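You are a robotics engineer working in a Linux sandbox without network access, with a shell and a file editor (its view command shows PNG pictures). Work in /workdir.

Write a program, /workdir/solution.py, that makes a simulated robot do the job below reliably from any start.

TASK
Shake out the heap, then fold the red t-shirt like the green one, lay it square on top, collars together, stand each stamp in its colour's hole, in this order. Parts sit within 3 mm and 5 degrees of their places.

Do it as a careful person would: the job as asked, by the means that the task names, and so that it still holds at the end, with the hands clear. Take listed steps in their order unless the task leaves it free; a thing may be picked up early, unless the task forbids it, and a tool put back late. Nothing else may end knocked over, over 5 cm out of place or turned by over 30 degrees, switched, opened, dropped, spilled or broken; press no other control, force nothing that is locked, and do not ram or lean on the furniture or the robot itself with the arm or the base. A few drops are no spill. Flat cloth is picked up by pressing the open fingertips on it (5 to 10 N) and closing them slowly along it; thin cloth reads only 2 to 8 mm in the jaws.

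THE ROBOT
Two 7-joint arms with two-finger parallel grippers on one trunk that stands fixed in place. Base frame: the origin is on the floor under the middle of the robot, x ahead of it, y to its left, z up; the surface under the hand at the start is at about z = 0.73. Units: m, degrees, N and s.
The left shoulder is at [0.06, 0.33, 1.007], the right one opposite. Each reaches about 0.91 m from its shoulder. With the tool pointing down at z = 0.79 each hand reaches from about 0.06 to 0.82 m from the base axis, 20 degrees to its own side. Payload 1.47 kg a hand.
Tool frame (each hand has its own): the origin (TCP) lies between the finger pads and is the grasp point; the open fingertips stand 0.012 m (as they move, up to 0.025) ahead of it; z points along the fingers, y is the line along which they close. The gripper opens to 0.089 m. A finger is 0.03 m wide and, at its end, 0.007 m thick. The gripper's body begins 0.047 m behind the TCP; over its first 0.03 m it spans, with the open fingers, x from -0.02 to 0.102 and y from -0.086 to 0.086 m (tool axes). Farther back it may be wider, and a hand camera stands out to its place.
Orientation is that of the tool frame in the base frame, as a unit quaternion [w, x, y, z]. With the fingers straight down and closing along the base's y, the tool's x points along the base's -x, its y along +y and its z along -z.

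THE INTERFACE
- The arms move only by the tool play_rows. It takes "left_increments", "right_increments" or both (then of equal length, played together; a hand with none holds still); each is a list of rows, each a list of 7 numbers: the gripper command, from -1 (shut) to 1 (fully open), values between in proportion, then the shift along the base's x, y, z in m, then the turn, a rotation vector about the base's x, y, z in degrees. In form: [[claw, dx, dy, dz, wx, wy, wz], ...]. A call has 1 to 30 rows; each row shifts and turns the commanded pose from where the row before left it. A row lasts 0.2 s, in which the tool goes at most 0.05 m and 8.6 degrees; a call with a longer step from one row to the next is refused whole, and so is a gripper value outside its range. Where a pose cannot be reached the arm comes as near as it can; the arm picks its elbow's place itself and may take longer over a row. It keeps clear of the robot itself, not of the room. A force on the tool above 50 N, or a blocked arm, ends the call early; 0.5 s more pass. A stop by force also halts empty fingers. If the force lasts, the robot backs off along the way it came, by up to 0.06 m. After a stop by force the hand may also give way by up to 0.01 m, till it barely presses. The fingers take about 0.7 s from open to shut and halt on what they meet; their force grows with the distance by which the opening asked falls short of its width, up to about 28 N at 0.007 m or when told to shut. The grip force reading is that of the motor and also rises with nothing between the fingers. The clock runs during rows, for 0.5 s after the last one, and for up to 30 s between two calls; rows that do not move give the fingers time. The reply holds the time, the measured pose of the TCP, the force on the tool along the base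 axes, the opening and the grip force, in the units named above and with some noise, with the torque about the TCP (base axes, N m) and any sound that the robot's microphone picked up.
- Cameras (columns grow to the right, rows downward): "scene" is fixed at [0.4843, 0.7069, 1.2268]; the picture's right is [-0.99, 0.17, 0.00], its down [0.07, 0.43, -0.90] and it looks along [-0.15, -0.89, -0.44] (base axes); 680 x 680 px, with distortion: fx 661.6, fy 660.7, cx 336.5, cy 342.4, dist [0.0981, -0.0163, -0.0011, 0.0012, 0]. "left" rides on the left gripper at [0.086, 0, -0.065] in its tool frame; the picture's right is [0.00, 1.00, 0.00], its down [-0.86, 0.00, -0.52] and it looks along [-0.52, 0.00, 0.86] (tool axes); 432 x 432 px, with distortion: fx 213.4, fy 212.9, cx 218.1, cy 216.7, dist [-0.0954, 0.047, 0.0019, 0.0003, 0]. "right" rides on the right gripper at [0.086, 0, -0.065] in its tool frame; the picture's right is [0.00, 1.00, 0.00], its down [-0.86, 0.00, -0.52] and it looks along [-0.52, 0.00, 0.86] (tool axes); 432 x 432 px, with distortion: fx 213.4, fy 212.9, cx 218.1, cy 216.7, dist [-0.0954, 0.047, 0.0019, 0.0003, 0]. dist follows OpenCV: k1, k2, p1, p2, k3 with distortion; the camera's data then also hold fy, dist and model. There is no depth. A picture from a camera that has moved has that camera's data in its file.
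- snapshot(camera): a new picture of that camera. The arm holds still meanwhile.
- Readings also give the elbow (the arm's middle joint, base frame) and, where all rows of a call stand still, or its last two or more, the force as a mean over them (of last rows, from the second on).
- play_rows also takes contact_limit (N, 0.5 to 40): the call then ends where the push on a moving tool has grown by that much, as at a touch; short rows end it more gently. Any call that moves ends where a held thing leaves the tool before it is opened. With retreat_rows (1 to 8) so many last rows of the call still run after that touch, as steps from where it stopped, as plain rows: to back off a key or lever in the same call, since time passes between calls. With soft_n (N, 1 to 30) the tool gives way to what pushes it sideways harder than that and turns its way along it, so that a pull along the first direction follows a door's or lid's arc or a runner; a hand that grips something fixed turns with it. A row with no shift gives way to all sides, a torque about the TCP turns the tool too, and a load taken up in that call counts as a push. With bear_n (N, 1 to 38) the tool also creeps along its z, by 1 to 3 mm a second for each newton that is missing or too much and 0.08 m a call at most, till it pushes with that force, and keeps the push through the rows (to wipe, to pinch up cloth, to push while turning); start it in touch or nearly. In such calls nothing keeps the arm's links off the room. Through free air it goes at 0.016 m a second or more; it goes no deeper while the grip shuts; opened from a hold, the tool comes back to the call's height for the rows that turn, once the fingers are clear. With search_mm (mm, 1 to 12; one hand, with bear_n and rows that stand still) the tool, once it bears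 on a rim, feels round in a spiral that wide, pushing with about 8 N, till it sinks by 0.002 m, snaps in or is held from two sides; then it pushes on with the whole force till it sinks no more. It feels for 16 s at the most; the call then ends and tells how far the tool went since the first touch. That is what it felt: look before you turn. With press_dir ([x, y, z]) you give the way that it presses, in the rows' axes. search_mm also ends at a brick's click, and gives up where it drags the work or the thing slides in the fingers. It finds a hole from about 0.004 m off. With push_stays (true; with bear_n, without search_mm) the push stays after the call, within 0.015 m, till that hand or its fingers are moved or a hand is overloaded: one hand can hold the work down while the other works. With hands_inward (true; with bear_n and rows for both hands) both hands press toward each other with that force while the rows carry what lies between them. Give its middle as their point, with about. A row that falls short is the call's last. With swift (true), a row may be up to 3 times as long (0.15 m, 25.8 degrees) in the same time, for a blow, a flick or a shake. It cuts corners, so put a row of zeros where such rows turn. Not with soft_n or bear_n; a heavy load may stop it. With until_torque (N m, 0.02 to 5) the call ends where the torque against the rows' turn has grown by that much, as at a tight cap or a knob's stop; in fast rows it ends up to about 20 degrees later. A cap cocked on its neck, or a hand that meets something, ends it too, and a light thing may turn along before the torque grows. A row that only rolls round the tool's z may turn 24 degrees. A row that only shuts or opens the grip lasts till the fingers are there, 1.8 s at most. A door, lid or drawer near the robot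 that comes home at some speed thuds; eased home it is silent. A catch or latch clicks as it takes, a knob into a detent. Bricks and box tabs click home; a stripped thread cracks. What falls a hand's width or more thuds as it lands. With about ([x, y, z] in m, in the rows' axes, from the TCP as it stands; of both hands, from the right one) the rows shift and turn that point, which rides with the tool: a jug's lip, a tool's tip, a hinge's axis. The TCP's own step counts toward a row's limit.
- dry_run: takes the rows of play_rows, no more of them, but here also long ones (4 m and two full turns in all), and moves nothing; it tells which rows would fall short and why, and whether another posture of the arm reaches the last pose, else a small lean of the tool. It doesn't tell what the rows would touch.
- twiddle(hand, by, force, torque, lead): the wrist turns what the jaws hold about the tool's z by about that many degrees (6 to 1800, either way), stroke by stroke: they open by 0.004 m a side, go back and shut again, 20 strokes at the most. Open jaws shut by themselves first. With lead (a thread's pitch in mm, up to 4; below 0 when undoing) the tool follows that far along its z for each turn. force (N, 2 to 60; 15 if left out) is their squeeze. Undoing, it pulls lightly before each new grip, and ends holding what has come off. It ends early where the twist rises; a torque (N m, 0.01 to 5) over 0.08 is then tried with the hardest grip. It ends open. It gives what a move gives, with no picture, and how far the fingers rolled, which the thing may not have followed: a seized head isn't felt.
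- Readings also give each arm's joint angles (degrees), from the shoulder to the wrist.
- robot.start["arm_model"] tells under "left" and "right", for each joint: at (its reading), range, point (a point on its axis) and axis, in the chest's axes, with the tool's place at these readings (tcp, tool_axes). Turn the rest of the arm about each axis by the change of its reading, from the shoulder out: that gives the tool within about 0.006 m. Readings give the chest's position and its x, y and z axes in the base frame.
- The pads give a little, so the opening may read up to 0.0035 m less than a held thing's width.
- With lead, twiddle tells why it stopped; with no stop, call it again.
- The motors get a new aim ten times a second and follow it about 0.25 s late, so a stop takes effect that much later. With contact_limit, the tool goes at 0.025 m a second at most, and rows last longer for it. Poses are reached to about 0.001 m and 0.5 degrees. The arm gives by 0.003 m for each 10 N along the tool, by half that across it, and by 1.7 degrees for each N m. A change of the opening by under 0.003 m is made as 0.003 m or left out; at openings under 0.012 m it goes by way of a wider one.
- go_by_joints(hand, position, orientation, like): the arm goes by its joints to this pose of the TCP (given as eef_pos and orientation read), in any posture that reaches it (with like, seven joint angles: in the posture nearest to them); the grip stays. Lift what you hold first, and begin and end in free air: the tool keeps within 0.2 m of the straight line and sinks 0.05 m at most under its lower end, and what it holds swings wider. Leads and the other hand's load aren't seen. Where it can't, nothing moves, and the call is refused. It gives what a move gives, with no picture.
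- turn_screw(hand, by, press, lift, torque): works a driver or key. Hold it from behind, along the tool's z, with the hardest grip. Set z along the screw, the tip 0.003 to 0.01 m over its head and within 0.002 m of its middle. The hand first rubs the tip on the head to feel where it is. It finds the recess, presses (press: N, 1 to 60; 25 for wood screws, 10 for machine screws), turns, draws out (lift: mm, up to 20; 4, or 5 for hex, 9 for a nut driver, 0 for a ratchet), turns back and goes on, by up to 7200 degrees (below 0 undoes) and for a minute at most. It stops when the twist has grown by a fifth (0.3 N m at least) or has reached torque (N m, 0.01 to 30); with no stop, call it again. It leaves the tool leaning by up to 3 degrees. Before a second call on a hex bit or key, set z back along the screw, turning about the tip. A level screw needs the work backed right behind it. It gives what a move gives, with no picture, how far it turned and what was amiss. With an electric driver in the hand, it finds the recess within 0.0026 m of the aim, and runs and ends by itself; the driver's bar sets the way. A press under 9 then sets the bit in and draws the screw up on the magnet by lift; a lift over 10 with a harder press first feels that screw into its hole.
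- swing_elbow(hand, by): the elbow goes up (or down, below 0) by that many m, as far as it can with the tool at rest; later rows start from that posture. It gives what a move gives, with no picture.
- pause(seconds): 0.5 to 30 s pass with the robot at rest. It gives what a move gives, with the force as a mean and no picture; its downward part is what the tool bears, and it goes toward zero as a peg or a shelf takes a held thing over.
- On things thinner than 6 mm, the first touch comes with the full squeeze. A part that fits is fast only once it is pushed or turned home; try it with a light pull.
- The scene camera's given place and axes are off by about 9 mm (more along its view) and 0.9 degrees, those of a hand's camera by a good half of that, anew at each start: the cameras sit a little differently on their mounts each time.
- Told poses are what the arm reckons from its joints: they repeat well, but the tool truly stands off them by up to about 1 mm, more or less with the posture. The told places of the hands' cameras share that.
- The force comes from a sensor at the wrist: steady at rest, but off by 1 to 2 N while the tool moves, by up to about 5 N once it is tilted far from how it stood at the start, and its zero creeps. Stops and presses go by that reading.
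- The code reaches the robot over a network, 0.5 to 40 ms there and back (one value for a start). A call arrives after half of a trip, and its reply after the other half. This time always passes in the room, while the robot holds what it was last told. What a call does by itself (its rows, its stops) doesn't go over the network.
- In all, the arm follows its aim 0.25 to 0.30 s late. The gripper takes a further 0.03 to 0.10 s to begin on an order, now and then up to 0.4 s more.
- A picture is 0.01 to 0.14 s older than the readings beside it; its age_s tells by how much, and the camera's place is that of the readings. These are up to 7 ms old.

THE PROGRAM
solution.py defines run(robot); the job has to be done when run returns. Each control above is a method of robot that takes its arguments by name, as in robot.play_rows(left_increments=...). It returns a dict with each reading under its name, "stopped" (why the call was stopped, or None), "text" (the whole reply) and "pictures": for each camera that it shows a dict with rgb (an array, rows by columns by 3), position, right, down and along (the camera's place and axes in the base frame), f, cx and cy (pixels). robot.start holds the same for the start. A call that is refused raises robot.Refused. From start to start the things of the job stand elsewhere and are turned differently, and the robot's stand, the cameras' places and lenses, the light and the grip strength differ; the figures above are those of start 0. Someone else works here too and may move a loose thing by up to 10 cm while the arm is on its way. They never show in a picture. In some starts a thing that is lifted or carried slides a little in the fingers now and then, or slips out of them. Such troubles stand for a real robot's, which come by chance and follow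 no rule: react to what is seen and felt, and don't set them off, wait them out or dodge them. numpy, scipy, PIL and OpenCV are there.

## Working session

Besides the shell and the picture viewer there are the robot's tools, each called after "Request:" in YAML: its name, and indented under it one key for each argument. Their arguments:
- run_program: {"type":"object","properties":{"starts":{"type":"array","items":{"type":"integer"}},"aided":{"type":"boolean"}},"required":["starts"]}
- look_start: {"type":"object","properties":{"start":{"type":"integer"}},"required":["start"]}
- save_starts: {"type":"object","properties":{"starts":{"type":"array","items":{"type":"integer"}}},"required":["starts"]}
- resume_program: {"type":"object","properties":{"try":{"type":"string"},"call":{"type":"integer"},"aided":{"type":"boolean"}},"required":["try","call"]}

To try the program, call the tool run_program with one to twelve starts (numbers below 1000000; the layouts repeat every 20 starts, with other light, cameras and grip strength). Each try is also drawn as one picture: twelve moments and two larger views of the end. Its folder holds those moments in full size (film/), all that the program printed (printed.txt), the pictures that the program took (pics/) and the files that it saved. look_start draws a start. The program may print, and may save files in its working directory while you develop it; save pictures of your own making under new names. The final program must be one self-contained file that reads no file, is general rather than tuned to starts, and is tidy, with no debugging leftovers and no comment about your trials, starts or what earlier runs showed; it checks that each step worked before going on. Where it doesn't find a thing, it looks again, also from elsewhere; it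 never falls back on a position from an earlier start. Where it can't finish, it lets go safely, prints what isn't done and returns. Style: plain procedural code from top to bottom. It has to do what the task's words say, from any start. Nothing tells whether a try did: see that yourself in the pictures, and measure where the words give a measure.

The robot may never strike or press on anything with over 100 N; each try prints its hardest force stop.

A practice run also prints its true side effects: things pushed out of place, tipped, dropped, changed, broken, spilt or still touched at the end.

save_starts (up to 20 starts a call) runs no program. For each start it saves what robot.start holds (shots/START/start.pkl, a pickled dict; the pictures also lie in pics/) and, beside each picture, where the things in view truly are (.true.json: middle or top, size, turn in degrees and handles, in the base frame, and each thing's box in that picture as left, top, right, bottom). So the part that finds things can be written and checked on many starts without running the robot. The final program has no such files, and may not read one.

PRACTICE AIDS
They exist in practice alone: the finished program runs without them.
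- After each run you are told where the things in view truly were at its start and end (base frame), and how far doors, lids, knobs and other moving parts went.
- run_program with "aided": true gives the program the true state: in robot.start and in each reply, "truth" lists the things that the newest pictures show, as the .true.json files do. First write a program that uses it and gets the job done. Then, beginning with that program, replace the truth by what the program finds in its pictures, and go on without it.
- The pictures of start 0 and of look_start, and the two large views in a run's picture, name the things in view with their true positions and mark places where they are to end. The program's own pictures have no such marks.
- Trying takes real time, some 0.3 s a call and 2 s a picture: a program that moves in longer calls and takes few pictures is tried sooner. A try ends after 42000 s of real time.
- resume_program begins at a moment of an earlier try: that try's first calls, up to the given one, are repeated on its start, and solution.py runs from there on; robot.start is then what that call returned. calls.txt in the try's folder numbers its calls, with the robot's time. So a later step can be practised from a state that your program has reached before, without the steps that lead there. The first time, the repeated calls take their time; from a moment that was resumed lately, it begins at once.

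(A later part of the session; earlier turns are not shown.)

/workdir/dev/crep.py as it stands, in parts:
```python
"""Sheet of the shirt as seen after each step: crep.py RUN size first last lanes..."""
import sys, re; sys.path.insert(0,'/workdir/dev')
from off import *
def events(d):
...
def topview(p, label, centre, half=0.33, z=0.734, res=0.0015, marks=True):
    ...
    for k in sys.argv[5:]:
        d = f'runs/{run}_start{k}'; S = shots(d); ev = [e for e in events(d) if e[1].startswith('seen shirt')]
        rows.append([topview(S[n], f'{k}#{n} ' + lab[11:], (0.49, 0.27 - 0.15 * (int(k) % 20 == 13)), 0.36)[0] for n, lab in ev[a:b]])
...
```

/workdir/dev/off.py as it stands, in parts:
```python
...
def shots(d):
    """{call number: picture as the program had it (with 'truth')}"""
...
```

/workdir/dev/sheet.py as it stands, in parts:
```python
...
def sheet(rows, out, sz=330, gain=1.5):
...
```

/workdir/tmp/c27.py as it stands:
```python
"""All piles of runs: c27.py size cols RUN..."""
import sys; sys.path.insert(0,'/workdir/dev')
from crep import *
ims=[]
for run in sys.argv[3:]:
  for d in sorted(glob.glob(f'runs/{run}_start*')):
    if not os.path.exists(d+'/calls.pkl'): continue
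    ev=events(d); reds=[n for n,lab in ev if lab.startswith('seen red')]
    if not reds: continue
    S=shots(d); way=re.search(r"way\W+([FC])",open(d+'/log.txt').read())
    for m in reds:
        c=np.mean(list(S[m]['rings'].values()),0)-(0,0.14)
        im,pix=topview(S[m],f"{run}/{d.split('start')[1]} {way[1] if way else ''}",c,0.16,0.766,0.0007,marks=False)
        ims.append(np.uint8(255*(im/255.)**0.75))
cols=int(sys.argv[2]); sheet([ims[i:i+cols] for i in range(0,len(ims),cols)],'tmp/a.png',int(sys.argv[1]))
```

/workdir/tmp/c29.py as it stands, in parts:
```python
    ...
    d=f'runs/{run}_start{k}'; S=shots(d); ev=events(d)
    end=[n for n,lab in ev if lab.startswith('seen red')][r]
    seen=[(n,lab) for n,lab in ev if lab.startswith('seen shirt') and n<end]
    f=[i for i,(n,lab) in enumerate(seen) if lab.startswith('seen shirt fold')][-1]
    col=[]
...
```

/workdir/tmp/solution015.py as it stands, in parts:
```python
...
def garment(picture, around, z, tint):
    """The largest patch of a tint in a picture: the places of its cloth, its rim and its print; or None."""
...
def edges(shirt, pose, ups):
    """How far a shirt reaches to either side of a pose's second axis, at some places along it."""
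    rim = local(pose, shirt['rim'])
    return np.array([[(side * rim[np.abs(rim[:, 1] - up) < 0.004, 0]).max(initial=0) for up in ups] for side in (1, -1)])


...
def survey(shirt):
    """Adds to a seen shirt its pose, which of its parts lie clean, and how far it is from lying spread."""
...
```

View /workdir/tmp/a.png

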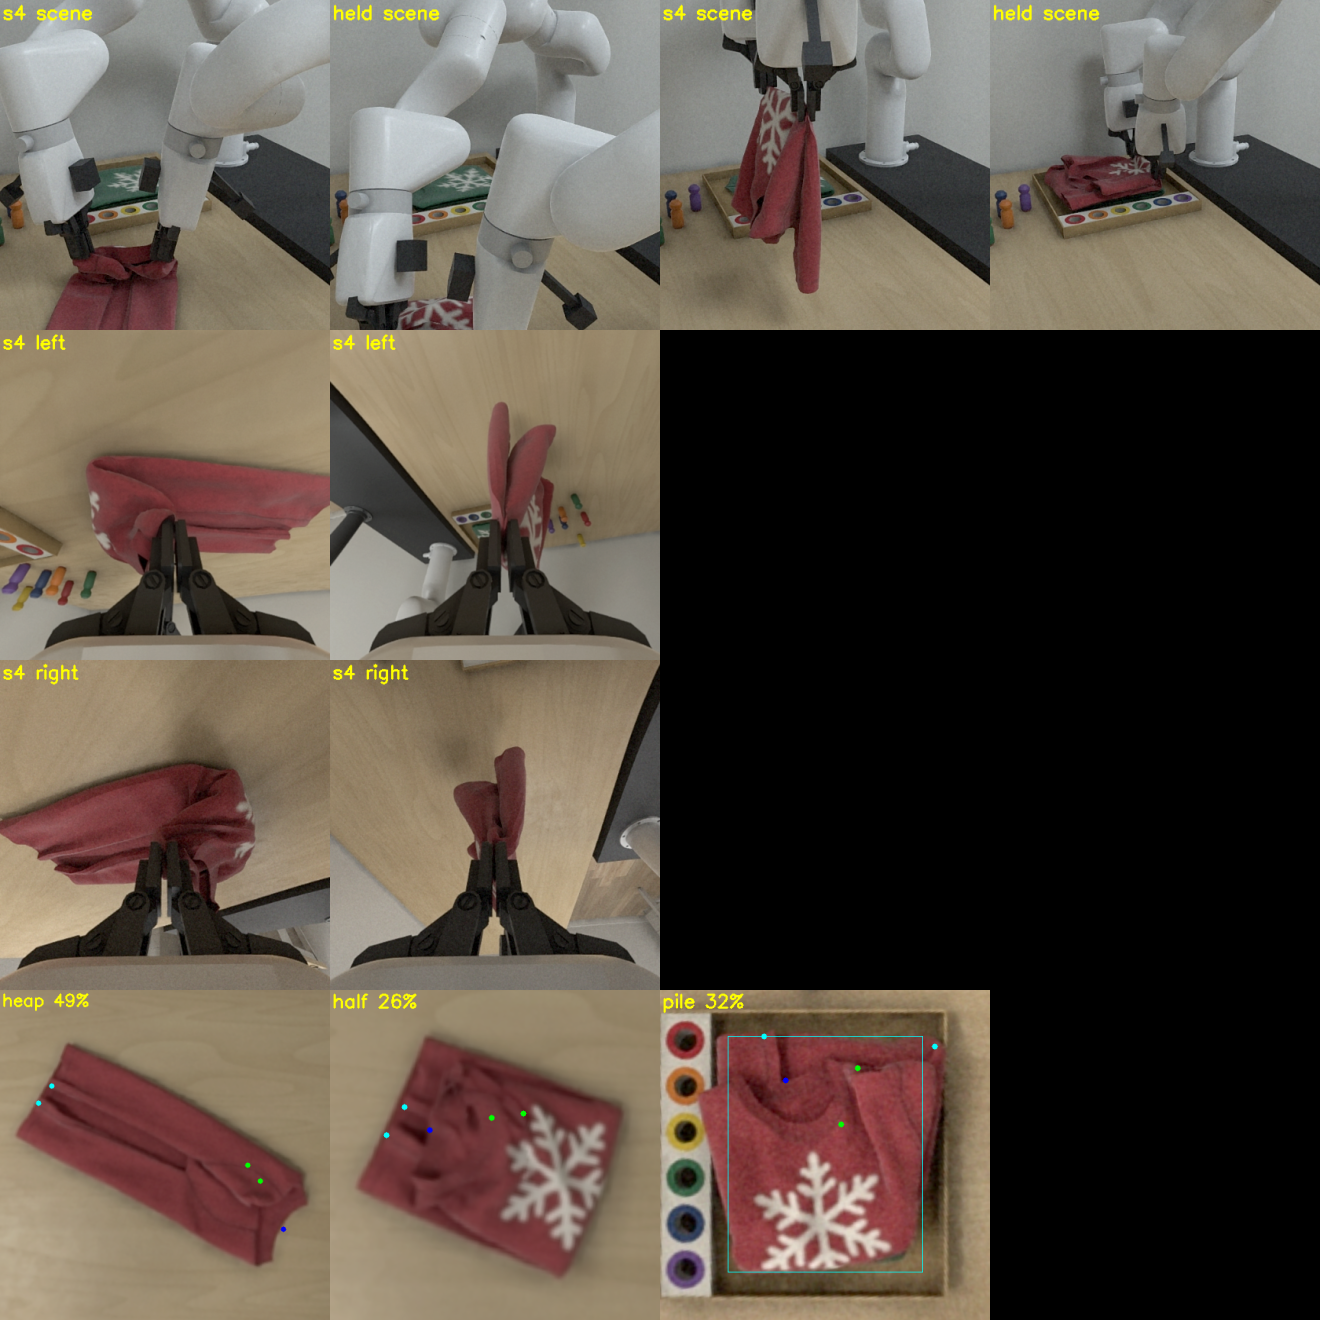

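```bash
cd /workdir && cat > tmp/c30.py <<'E'
"""Table of piles against sleeves and strip widths: c30.py RUN..."""
import sys; sys.path.insert(0,'/workdir/dev')
from crep import *
def widths(g,pose,ups): return edges(g,pose,ups)
for run in sys.argv[1:]:
 for d in sorted(glob.glob(f'runs/{run}_start*')):
    ev=events(d); reds=[n for n,lab in ev if lab.startswith('seen red')]
    if not reds: continue
    S=shots(d)
    for m in reds:
        seen=[(n,lab) for n,lab in ev if lab.startswith('seen shirt') and n<m]
        f=[i for i,(n,lab) in enumerate(seen) if lab.startswith('seen shirt fold')][-1]
        sp=survey(garment(S[seen[f-2][0]],(0.47,0.2),0.734,'red')); st=garment(S[seen[f][0]],(0.47,0.2),0.734,'red')
        e=edges(st,sp['pose'],[0.02,0.21,0.39])
        c=np.mean(list(S[m]['rings'].values()),0)-(0,0.14)
        g=garment(S[m],c,0.772,'red'); rim=g['rim']; x0,x1=rim[:,0].min(),rim[:,0].max()
        f0=rim[np.abs(rim[:,0]-x0-0.02)<0.004,1]-c[1]; c0=rim[rim[:,0]>x0+0.15,1]-c[1]
        print('%-12s sleeves %.3f %.3f | strip +1 %s -1 %s w %s | pile len %.3f fold %.3f collar %.3f  widen +y %.3f -y %.3f print y %.3f'%(d[5:],sp['sleeves'][1],sp['sleeves'][-1],e[0].round(3),e[1].round(3),e.sum(0).round(3),x1-x0,np.ptp(f0),np.ptp(c0),c0.max()-f0.max(),f0.min()-c0.min(),g['print'][:,1].mean()-c[1]))
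E
python3 tmp/c30.py 014 015
```

```text
014_start41  sleeves 0.249 0.187 | strip +1 [0.084 0.09  0.091] -1 [0.091 0.095 0.094] w [0.175 0.185 0.185] | pile len 0.230 fold 0.192 collar 0.214  widen +y 0.018 -y 0.004 print y -0.001
014_start41  sleeves 0.248 0.180 | strip +1 [0.085 0.09  0.085] -1 [0.09  0.103 0.106] w [0.175 0.192 0.191] | pile len 0.228 fold 0.188 collar 0.214  widen +y 0.014 -y 0.012 print y 0.002
014_start42  sleeves 0.242 0.250 | strip +1 [0.082 0.09  0.081] -1 [0.088 0.094 0.093] w [0.169 0.184 0.174] | pile len 0.232 fold 0.184 collar 0.224  widen +y 0.014 -y 0.026 print y 0.004
014_start42  sleeves 0.251 0.186 | strip +1 [0.088 0.091 0.094] -1 [0.076 0.092 0.096] w [0.165 0.184 0.191] | pile len 0.232 fold 0.190 collar 0.214  widen +y 0.012 -y 0.012 print y -0.005
014_start44  sleeves 0.235 0.248 | strip +1 [0.093 0.096 0.097] -1 [0.1   0.094 0.091] w [0.193 0.19  0.188] | pile len 0.228 fold 0.196 collar 0.222  widen +y 0.014 -y 0.012 print y -0.009
014_start44  sleeves 0.249 0.231 | strip +1 [0.085 0.085 0.082] -1 [0.085 0.089 0.084] w [0.17  0.175 0.166] | pile len 0.228 fold 0.180 collar 0.206  widen +y 0.018 -y 0.008 print y -0.006
014_start51  sleeves 0.252 0.238 | strip +1 [0.086 0.092 0.095] -1 [0.08  0.091 0.097] w [0.166 0.182 0.192] | pile len 0.232 fold 0.172 collar 0.264  widen +y 0.036 -y 0.056 print y 0.015
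014_start52  sleeves 0.240 0.246 | strip +1 [0.089 0.092 0.094] -1 [0.082 0.095 0.097] w [0.17  0.187 0.191] | pile len 0.226 fold 0.188 collar 0.214  widen +y 0.012 -y 0.014 print y -0.004
014_start54  sleeves 0.243 0.178 | strip +1 [0.088 0.087 0.084] -1 [0.08  0.099 0.105] w [0.168 0.186 0.189] | pile len 0.224 fold 0.190 collar 0.210  widen +y 0.018 -y 0.002 print y -0.007
014_start54  sleeves 0.244 0.168 | strip +1 [0.083 0.091 0.086] -1 [0.093 0.098 0.094] w [0.176 0.189 0.18 ] | pile len 0.240 fold 0.192 collar 0.210  widen +y 0.010 -y 0.008 print y -0.012
014_start55  sleeves 0.243 0.247 | strip +1 [0.088 0.095 0.09 ] -1 [0.075 0.087 0.083] w [0.164 0.182 0.173] | pile len 0.222 fold 0.190 collar 0.216  widen +y 0.010 -y 0.016 print y -0.011
014_start56  sleeves 0.249 0.177 | strip +1 [0.091 0.093 0.089] -1 [0.077 0.092 0.099] w [0.168 0.185 0.188] | pile len 0.228 fold 0.192 collar 0.216  widen +y 0.018 -y 0.006 print y -0.005
014_start59  sleeves 0.192 0.244 | strip +1 [0.081 0.086 0.077] -1 [0.092 0.1   0.091] w [0.173 0.185 0.168] | pile len 0.224 fold 0.180 collar 0.216  widen +y 0.022 -y 0.014 print y 0.018
014_start73  sleeves 0.241 0.218 | strip +1 [0.092 0.088 0.086] -1 [0.082 0.088 0.085] w [0.174 0.176 0.17 ] | pile len 0.226 fold 0.178 collar 0.206  widen +y 0.010 -y 0.018 print y -0.005
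014_start73  sleeves 0.222 0.246 | strip +1 [0.083 0.089 0.081] -1 [0.078 0.092 0.095] w [0.161 0.181 0.176] | pile len 0.224 fold 0.184 collar 0.210  widen +y 0.016 -y 0.010 print y 0.002
015_start60  sleeves 0.253 0.239 | strip +1 [0.081 0.083 0.074] -1 [0.082 0.081 0.079] w [0.163 0.164 0.153] | pile len 0.224 fold 0.166 collar 0.198  widen +y 0.010 -y 0.022 print y 0.008
015_start63  sleeves 0.197 0.253 | strip +1 [0.081 0.076 0.066] -1 [0.085 0.083 0.082] w [0.165 0.159 0.148] | pile len 0.230 fold 0.162 collar 0.188  widen +y 0.012 -y 0.014 print y 0.003
015_start65  sleeves 0.249 0.175 | strip +1 [0.085 0.085 0.081] -1 [0.088 0.082 0.075] w [0.173 0.166 0.156] | pile len 0.226 fold 0.176 collar 0.200  widen +y 0.012 -y 0.012 print y -0.004
015_start65  sleeves 0.254 0.239 | strip +1 [0.082 0.094 0.103] -1 [0.078 0.066 0.055] w [0.16  0.16  0.158] | pile len 0.232 fold 0.154 collar 0.242  widen +y 0.030 -y 0.058 print y 0.006
015_start66  sleeves 0.237 0.248 | strip +1 [0.077 0.074 0.062] -1 [0.087 0.087 0.092] w [0.164 0.161 0.154] | pile len 0.230 fold 0.164 collar 0.192  widen +y 0.020 -y 0.008 print y -0.001
015_start66  sleeves 0.255 0.239 | strip +1 [0.087 0.087 0.08 ] -1 [0.078 0.081 0.079] w [0.165 0.167 0.158] | pile len 0.224 fold 0.166 collar 0.208  widen +y 0.018 -y 0.024 print y -0.005
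015_start67  sleeves 0.251 0.177 | strip +1 [0.085 0.086 0.091] -1 [0.079 0.084 0.068] w [0.165 0.17  0.159] | pile len 0.222 fold 0.172 collar 0.254  widen +y 0.028 -y 0.054 print y 0.011
015_start68  sleeves 0.249 0.244 | strip +1 [0.082 0.083 0.076] -1 [0.086 0.08  0.074] w [0.167 0.163 0.15 ] | pile len 0.226 fold 0.168 collar 0.202  widen +y 0.022 -y 0.012 print y 0.003
015_start69  sleeves 0.248 0.235 | strip +1 [0.095 0.099 0.086] -1 [0.064 0.069 0.069] w [0.159 0.168 0.155] | pile len 0.226 fold 0.162 collar 0.200  widen +y 0.018 -y 0.020 print y 0.005
015_start69  sleeves 0.202 0.245 | strip +1 [0.079 0.077 0.071] -1 [0.081 0.08  0.081] w [0.161 0.158 0.152] | pile len 0.226 fold 0.158 collar 0.194  widen +y 0.024 -y 0.012 print y 0.011
015_start70  sleeves 0.254 0.236 | strip +1 [0.092 0.093 0.084] -1 [0.077 0.079 0.077] w [0.169 0.172 0.16 ] | pile len 0.226 fold 0.172 collar 0.202  widen +y 0.014 -y 0.016 print y 0.013
015_start72  sleeves 0.241 0.247 | strip +1 [0.082 0.081 0.079] -1 [0.074 0.074 0.076] w [0.156 0.156 0.154] | pile len 0.232 fold 0.152 collar 0.184  widen +y 0.016 -y 0.016 print y -0.008
015_start72  sleeves 0.253 0.168 | strip +1 [0.102 0.08  0.073] -1 [0.078 0.084 0.086] w [0.18  0.165 0.159] | pile len 0.222 fold 0.164 collar 0.222  widen +y 0.018 -y 0.040 print y 0.014
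015_start77  sleeves 0.249 0.186 | strip +1 [0.09  0.085 0.083] -1 [0.084 0.082 0.074] w [0.174 0.167 0.157] | pile len 0.232 fold 0.172 collar 0.228  widen +y 0.034 -y 0.022 print y 0.003
015_start78  sleeves 0.252 0.200 | strip +1 [0.083 0.079 0.072] -1 [0.085 0.085 0.084] w [0.167 0.165 0.156] | pile len 0.226 fold 0.162 collar 0.238  widen +y 0.024 -y 0.052 print y 0.009
```

```bash
cd /workdir && ls runs | cut -d_ -f1 | uniq -c | tr '\n' ' '; grep -l "way" runs/01[0-3]*/log.txt | head -40; python3 tmp/c27.py 250 7 010 011 012 013 2>&1 | tail -3
```

```text
      1 002       1 003       5 004      12 005       2 006       6 007       3 008      12 009      12 010      12 011      12 012      12 013      12 014      12 015       1 016       1 017       1 018       1 019 runs/011_start0/log.txt
runs/011_start1/log.txt
runs/011_start10/log.txt
runs/011_start13/log.txt
runs/011_start2/log.txt
runs/011_start3/log.txt
runs/011_start4/log.txt
runs/011_start5/log.txt
runs/011_start6/log.txt
runs/011_start7/log.txt
runs/011_start8/log.txt
runs/011_start9/log.txt
runs/012_start11/log.txt
runs/012_start12/log.txt
runs/012_start14/log.txt
runs/012_start15/log.txt
runs/012_start16/log.txt
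runs/012_start17/log.txt
runs/012_start18/log.txt
runs/012_start19/log.txt
runs/012_start20/log.txt
runs/012_start24/log.txt
runs/012_start33/log.txt
runs/013_start0/log.txt
runs/013_start1/log.txt
runs/013_start10/log.txt
runs/013_start13/log.txt
runs/013_start18/log.txt
runs/013_start2/log.txt
runs/013_start3/log.txt
runs/013_start5/log.txt
runs/013_start6/log.txt
runs/013_start7/log.txt
runs/013_start8/log.txt
runs/013_start9/log.txt
```

View /workdir/tmp/a.png

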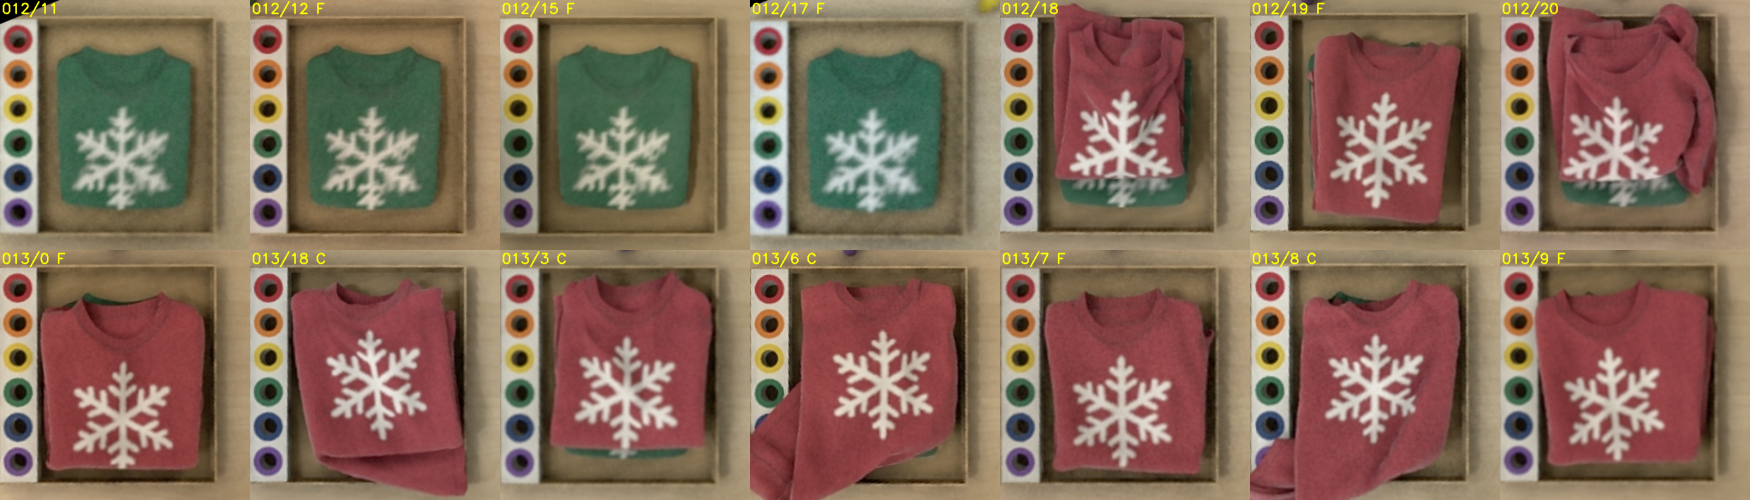

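```bash
cd /workdir && for k in 60 63 65 66 67 68 69 70 72 77 78 93; do echo -n "$k: "; grep -h "STEP\|ROUND" runs/015_start$k/log.txt | awk '{printf "%s%s ", $3, ($4=="True"||$2=="ROUND")?"":"("$4")"}'; echo; done; python3 - <<'E'
import sys; sys.path.insert(0,'/workdir/dev')
from crep import *
d='runs/015_start93'; S=shots(d); ev=[e for e in events(d) if e[1].startswith('seen shirt')]
ims=[topview(S[n],f'#{n} '+lab[11:],(0.49,0.2),0.36)[0] for n,lab in ev]
sheet([ims[i:i+8] for i in range(0,len(ims),8)],'tmp/a.png',240)
E
```

```text
60: 0 rope rope diagonal hem(False) rope rope diagonal shoulders side(None) side fold 1 rope rope diagonal corner side(None) shoulders hem side(None) side side fold fold half pile 
63: 0 rope rope diagonal corner hem side(None) side fold fold half pile 
65: 0 rope rope diagonal corner side side side side shoulders side(None) side fold fold half pile 1 tray rope rope diagonal shoulders side side side fold fold half pile 
66: 0 rope rope diagonal corner side side side fold fold half pile 1 tray rope rope diagonal shoulders side(None) side side fold fold half pile 
67: 0 rope rope diagonal shoulders side fold fold half pile 1 tray rope rope diagonal shoulders rope rope diagonal corner rope rope diagonal corner rope 2 rope rope diagonal shoulders hem 
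68: 0 rope rope diagonal shoulders side(None) side side side fold fold half pile 1 tray rope rope diagonal corner side(None) side side side fold fold half 
69: 0 rope rope diagonal shoulders side(None) side side side side fold fold half pile 1 tray rope(False) rope rope diagonal shoulders hem side(None) side fold fold half pile 
70: 0 rope rope diagonal corner rope rope diagonal corner side side side side hem(None) shoulders side(None) side 1 side side fold fold half pile 2 tray rope rope diagonal shoulders side(None) side 
72: 0 rope rope diagonal shoulders side(None) side side fold fold half pile 1 tray rope rope diagonal shoulders rope rope diagonal hem side(None) side fold fold half pile 
77: 0 rope rope diagonal corner rope rope diagonal shoulders hem side side side side hem(None) shoulders 1 side(None) side fold fold half pile 2 tray rope rope diagonal shoulders side(None) side 
78: 0 rope rope diagonal corner side side side side hem(None) shoulders side(None) side fold fold half pile 1 tray rope rope diagonal shoulders rope rope diagonal shoulders rope rope diagonal 
93: 0 rope rope diagonal corner rope rope diagonal corner rope rope diagonal corner rope rope 1 rope rope diagonal corner rope rope diagonal corner rope rope diagonal corner rope rope 
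```

View /workdir/tmp/a.png

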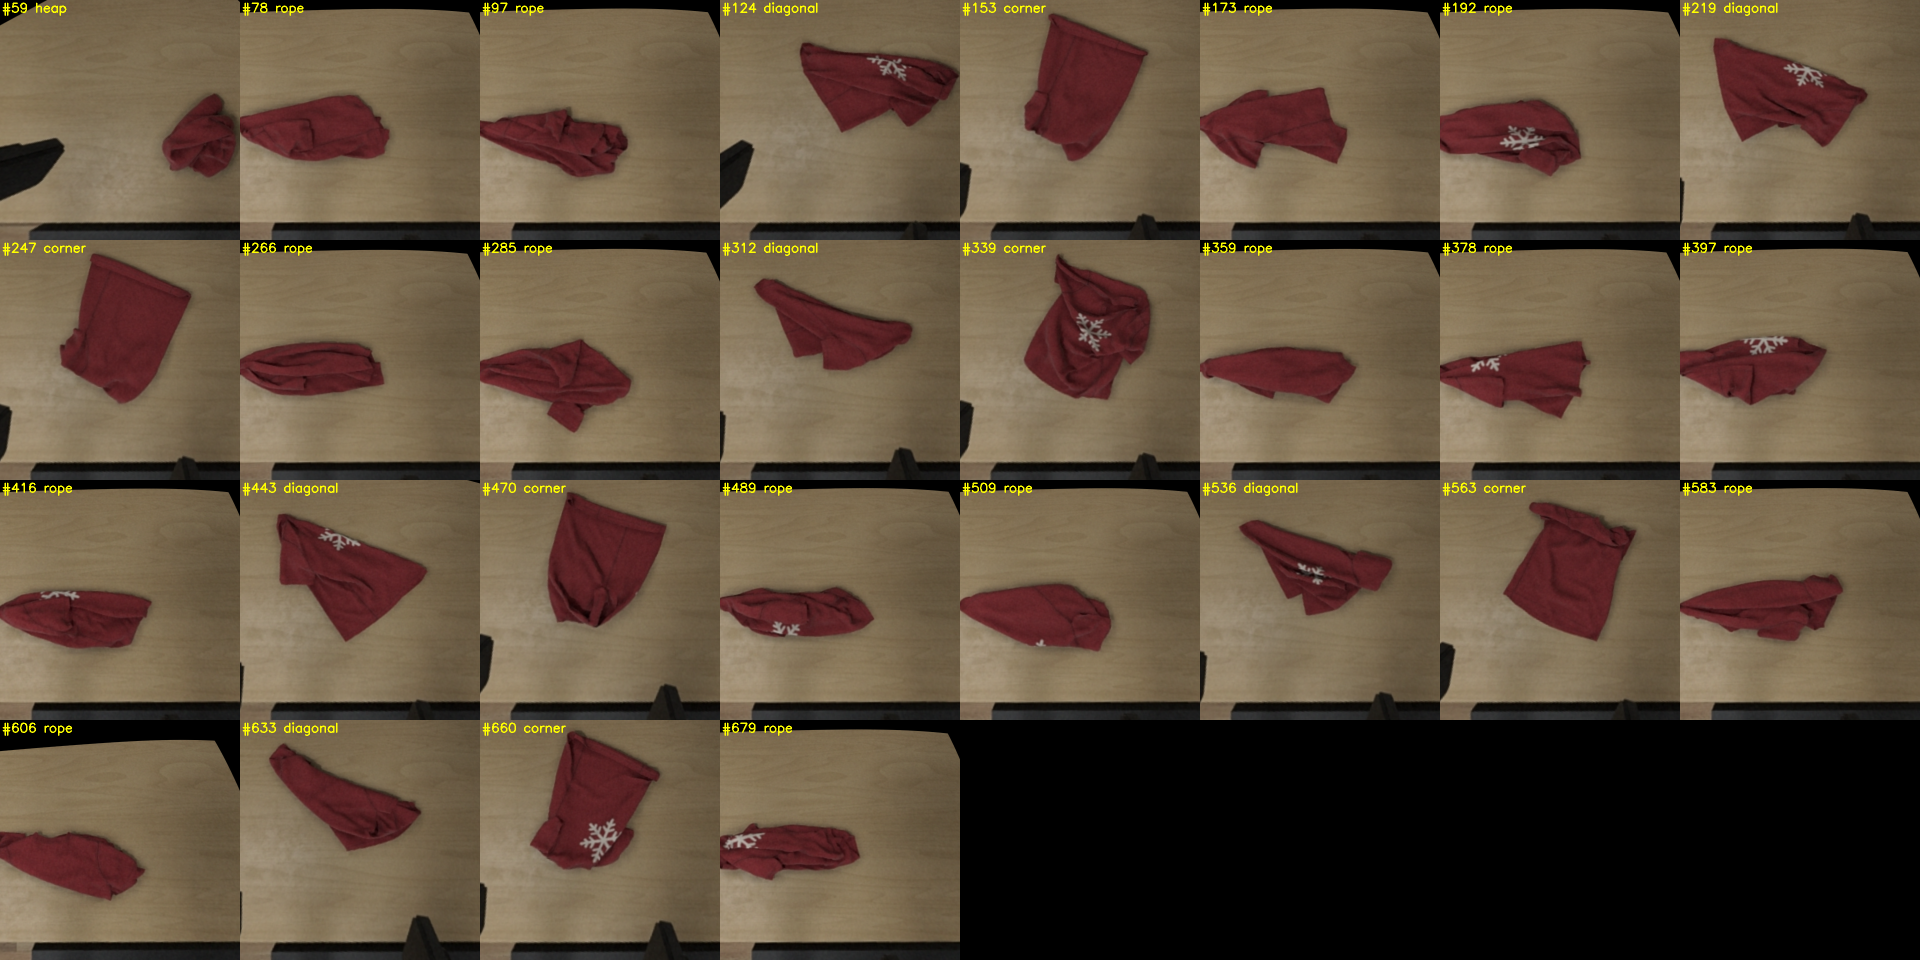

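```bash
cd /workdir && cat > tmp/c31.py <<'E'
"""c31.py RUN size lane:first:last ... : seen states with misfit"""
import sys; sys.path.insert(0,'/workdir/dev')
from crep import *
rows=[]
for a in sys.argv[3:]:
    k,i,j=map(int,a.split(':')); d=f'runs/{sys.argv[1]}_start{k}'; S=shots(d); ev=[e for e in events(d) if e[1].startswith('seen shirt')][i:j]; row=[]
    for n,lab in ev:
        im,pix=topview(S[n],f'{k}#{n} '+lab[11:],(0.50,0.25),0.33); g=garment(S[n],(0.47,0.2),0.734,'red')
        im=np.uint8(255*(im/255.)**0.7)
        if g:
            survey(g); cv2.putText(im,'m%.1f h%s s%d/%d a%d'%(1000*min(g['misfit'],0.099),list(g['hems']),100*g['sleeves'][1],100*g['sleeves'][-1],g['pose'][2]%360),(3,430),0,0.7,(255,255,255),2)
        row.append(im)
    rows.append(row)
sheet(rows,'tmp/a.png',int(sys.argv[2]))
E
python3 tmp/c31.py 015 280 65:4:11 68:4:8 69:4:9 70:8:15 77:8:15 78:4:11
```

```text
(no output)
```

View /workdir/tmp/a.png

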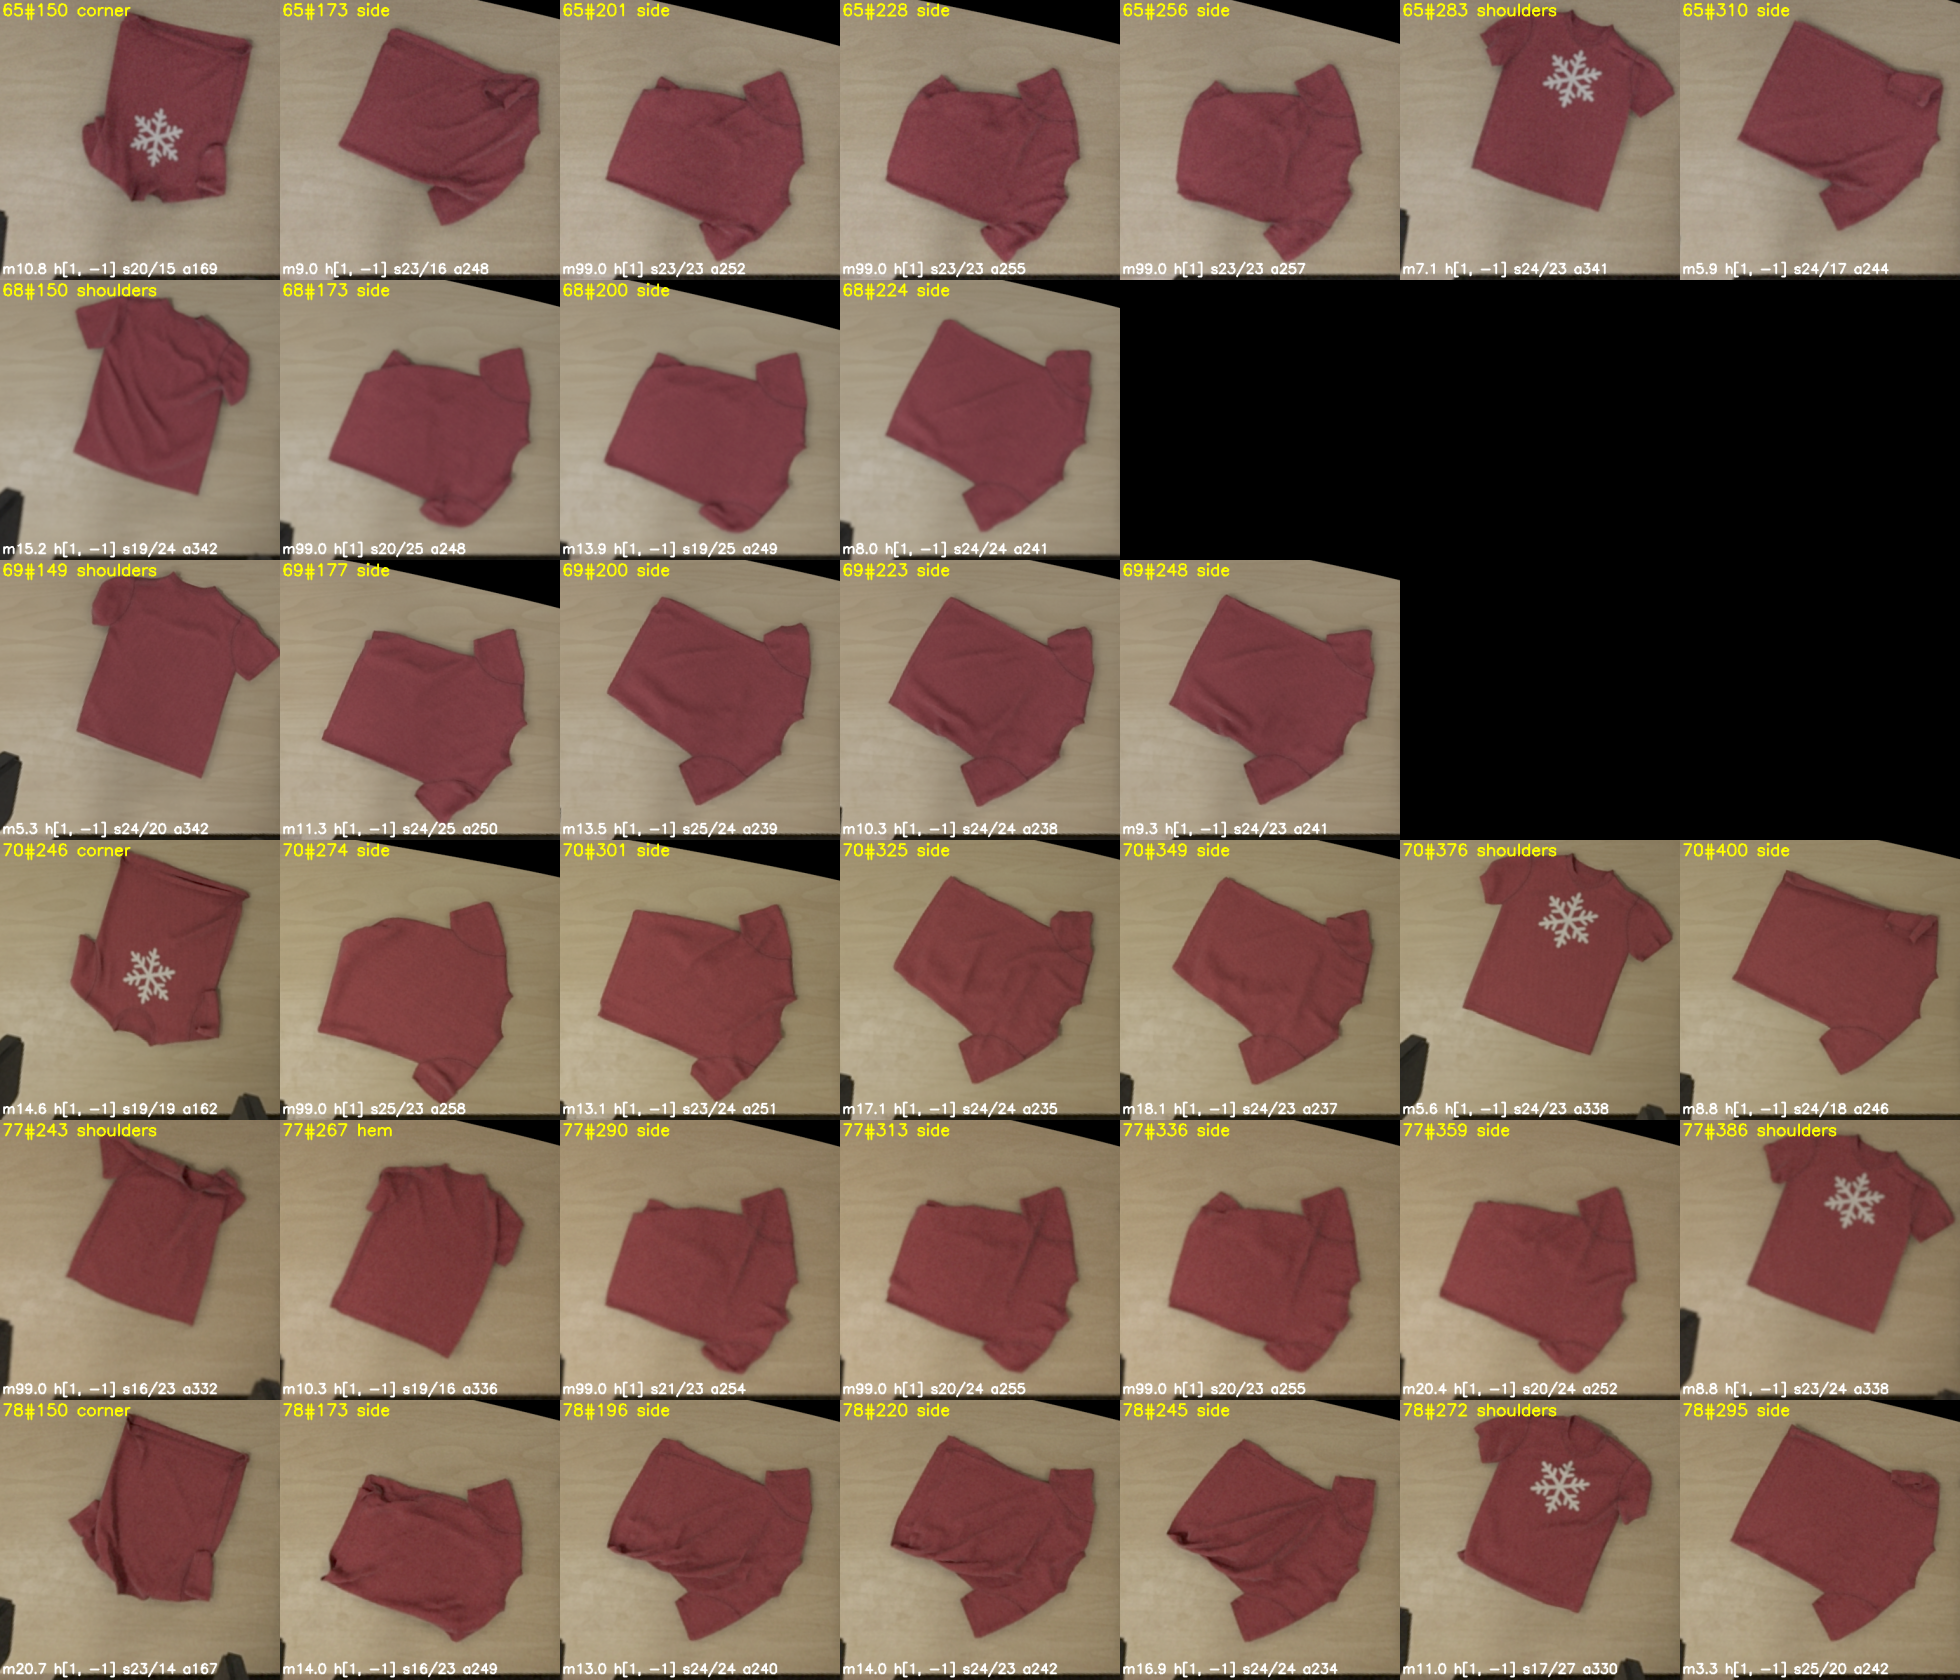

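```bash
cd /workdir && cat > tmp/c32.py <<'E'
"""Side lays: c32.py RUN..."""
import sys; sys.path.insert(0,'/workdir/dev')
from crep import *
rows=[]
for run in sys.argv[1:]:
  for d in sorted(glob.glob(f'runs/{run}_start*')):
    prev=None; step=None; held=None; stretched=None; last=None
    for l in open(d+'/log.txt'):
        if l.startswith('#') and 'play_rows' in l: last=l
        if 'PEEK held' in l: held=float(re.search(r'l \[\s*([-\d.]+)',last)[1])
        if '* stretched' in l: stretched=float(l.split()[2])
        if '* STEP' in l: step=l.split()[2:]
        m=re.search(r'SHIRT \d+ .*area ([\d.]+) print (\d+) \[(.*?)\] misfit ([\d.]+) hems (\[.*?\]) collar (\w+) sleeves ([\d.]+) ([\d.]+)',l)
        if m:
            cur=dict(area=float(m[1]),up=int(m[2])>300,th=float(m[3].split()[2])%360,mis=min(float(m[4]),0.099),hems=m[5],s=(float(m[7]),float(m[8])))
            if step and step[0]=='side' and step[1]=='True' and prev:
                rows.append(('b' if held>0.55 else 'a','flip' if prev['up'] else 'same',int(round(prev['th']/90+0.25)%4),prev['mis'],d[5:],step[2:],prev,cur,stretched))
            prev=cur; step=None
for r in sorted(rows,key=lambda r:r[:4]):
    p,c=r[6],r[7]; print(r[0],r[1],'%-12s'%r[4],r[5],'from th %3d m %4.1f s %.2f/%.2f -> m %4.1f s %.3f/%.3f area %.3f span %.3f'%(p['th'],1000*p['mis'],*p['s'],1000*c['mis'],*c['s'],c['area'],r[8]))
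E
python3 tmp/c32.py 014 015
```

```text
Traceback (most recent call last):
  File "/workdir/tmp/c32.py", line 10, in <module>
    if 'PEEK held' in l: held=float(re.search(r'l \[\s*([-\d.]+)',last)[1])
                                    ~~~~~~~~~~~~~~~~~~~~~~~~~~~~~~~~~~~^^^
TypeError: 'NoneType' object is not subscriptable
```

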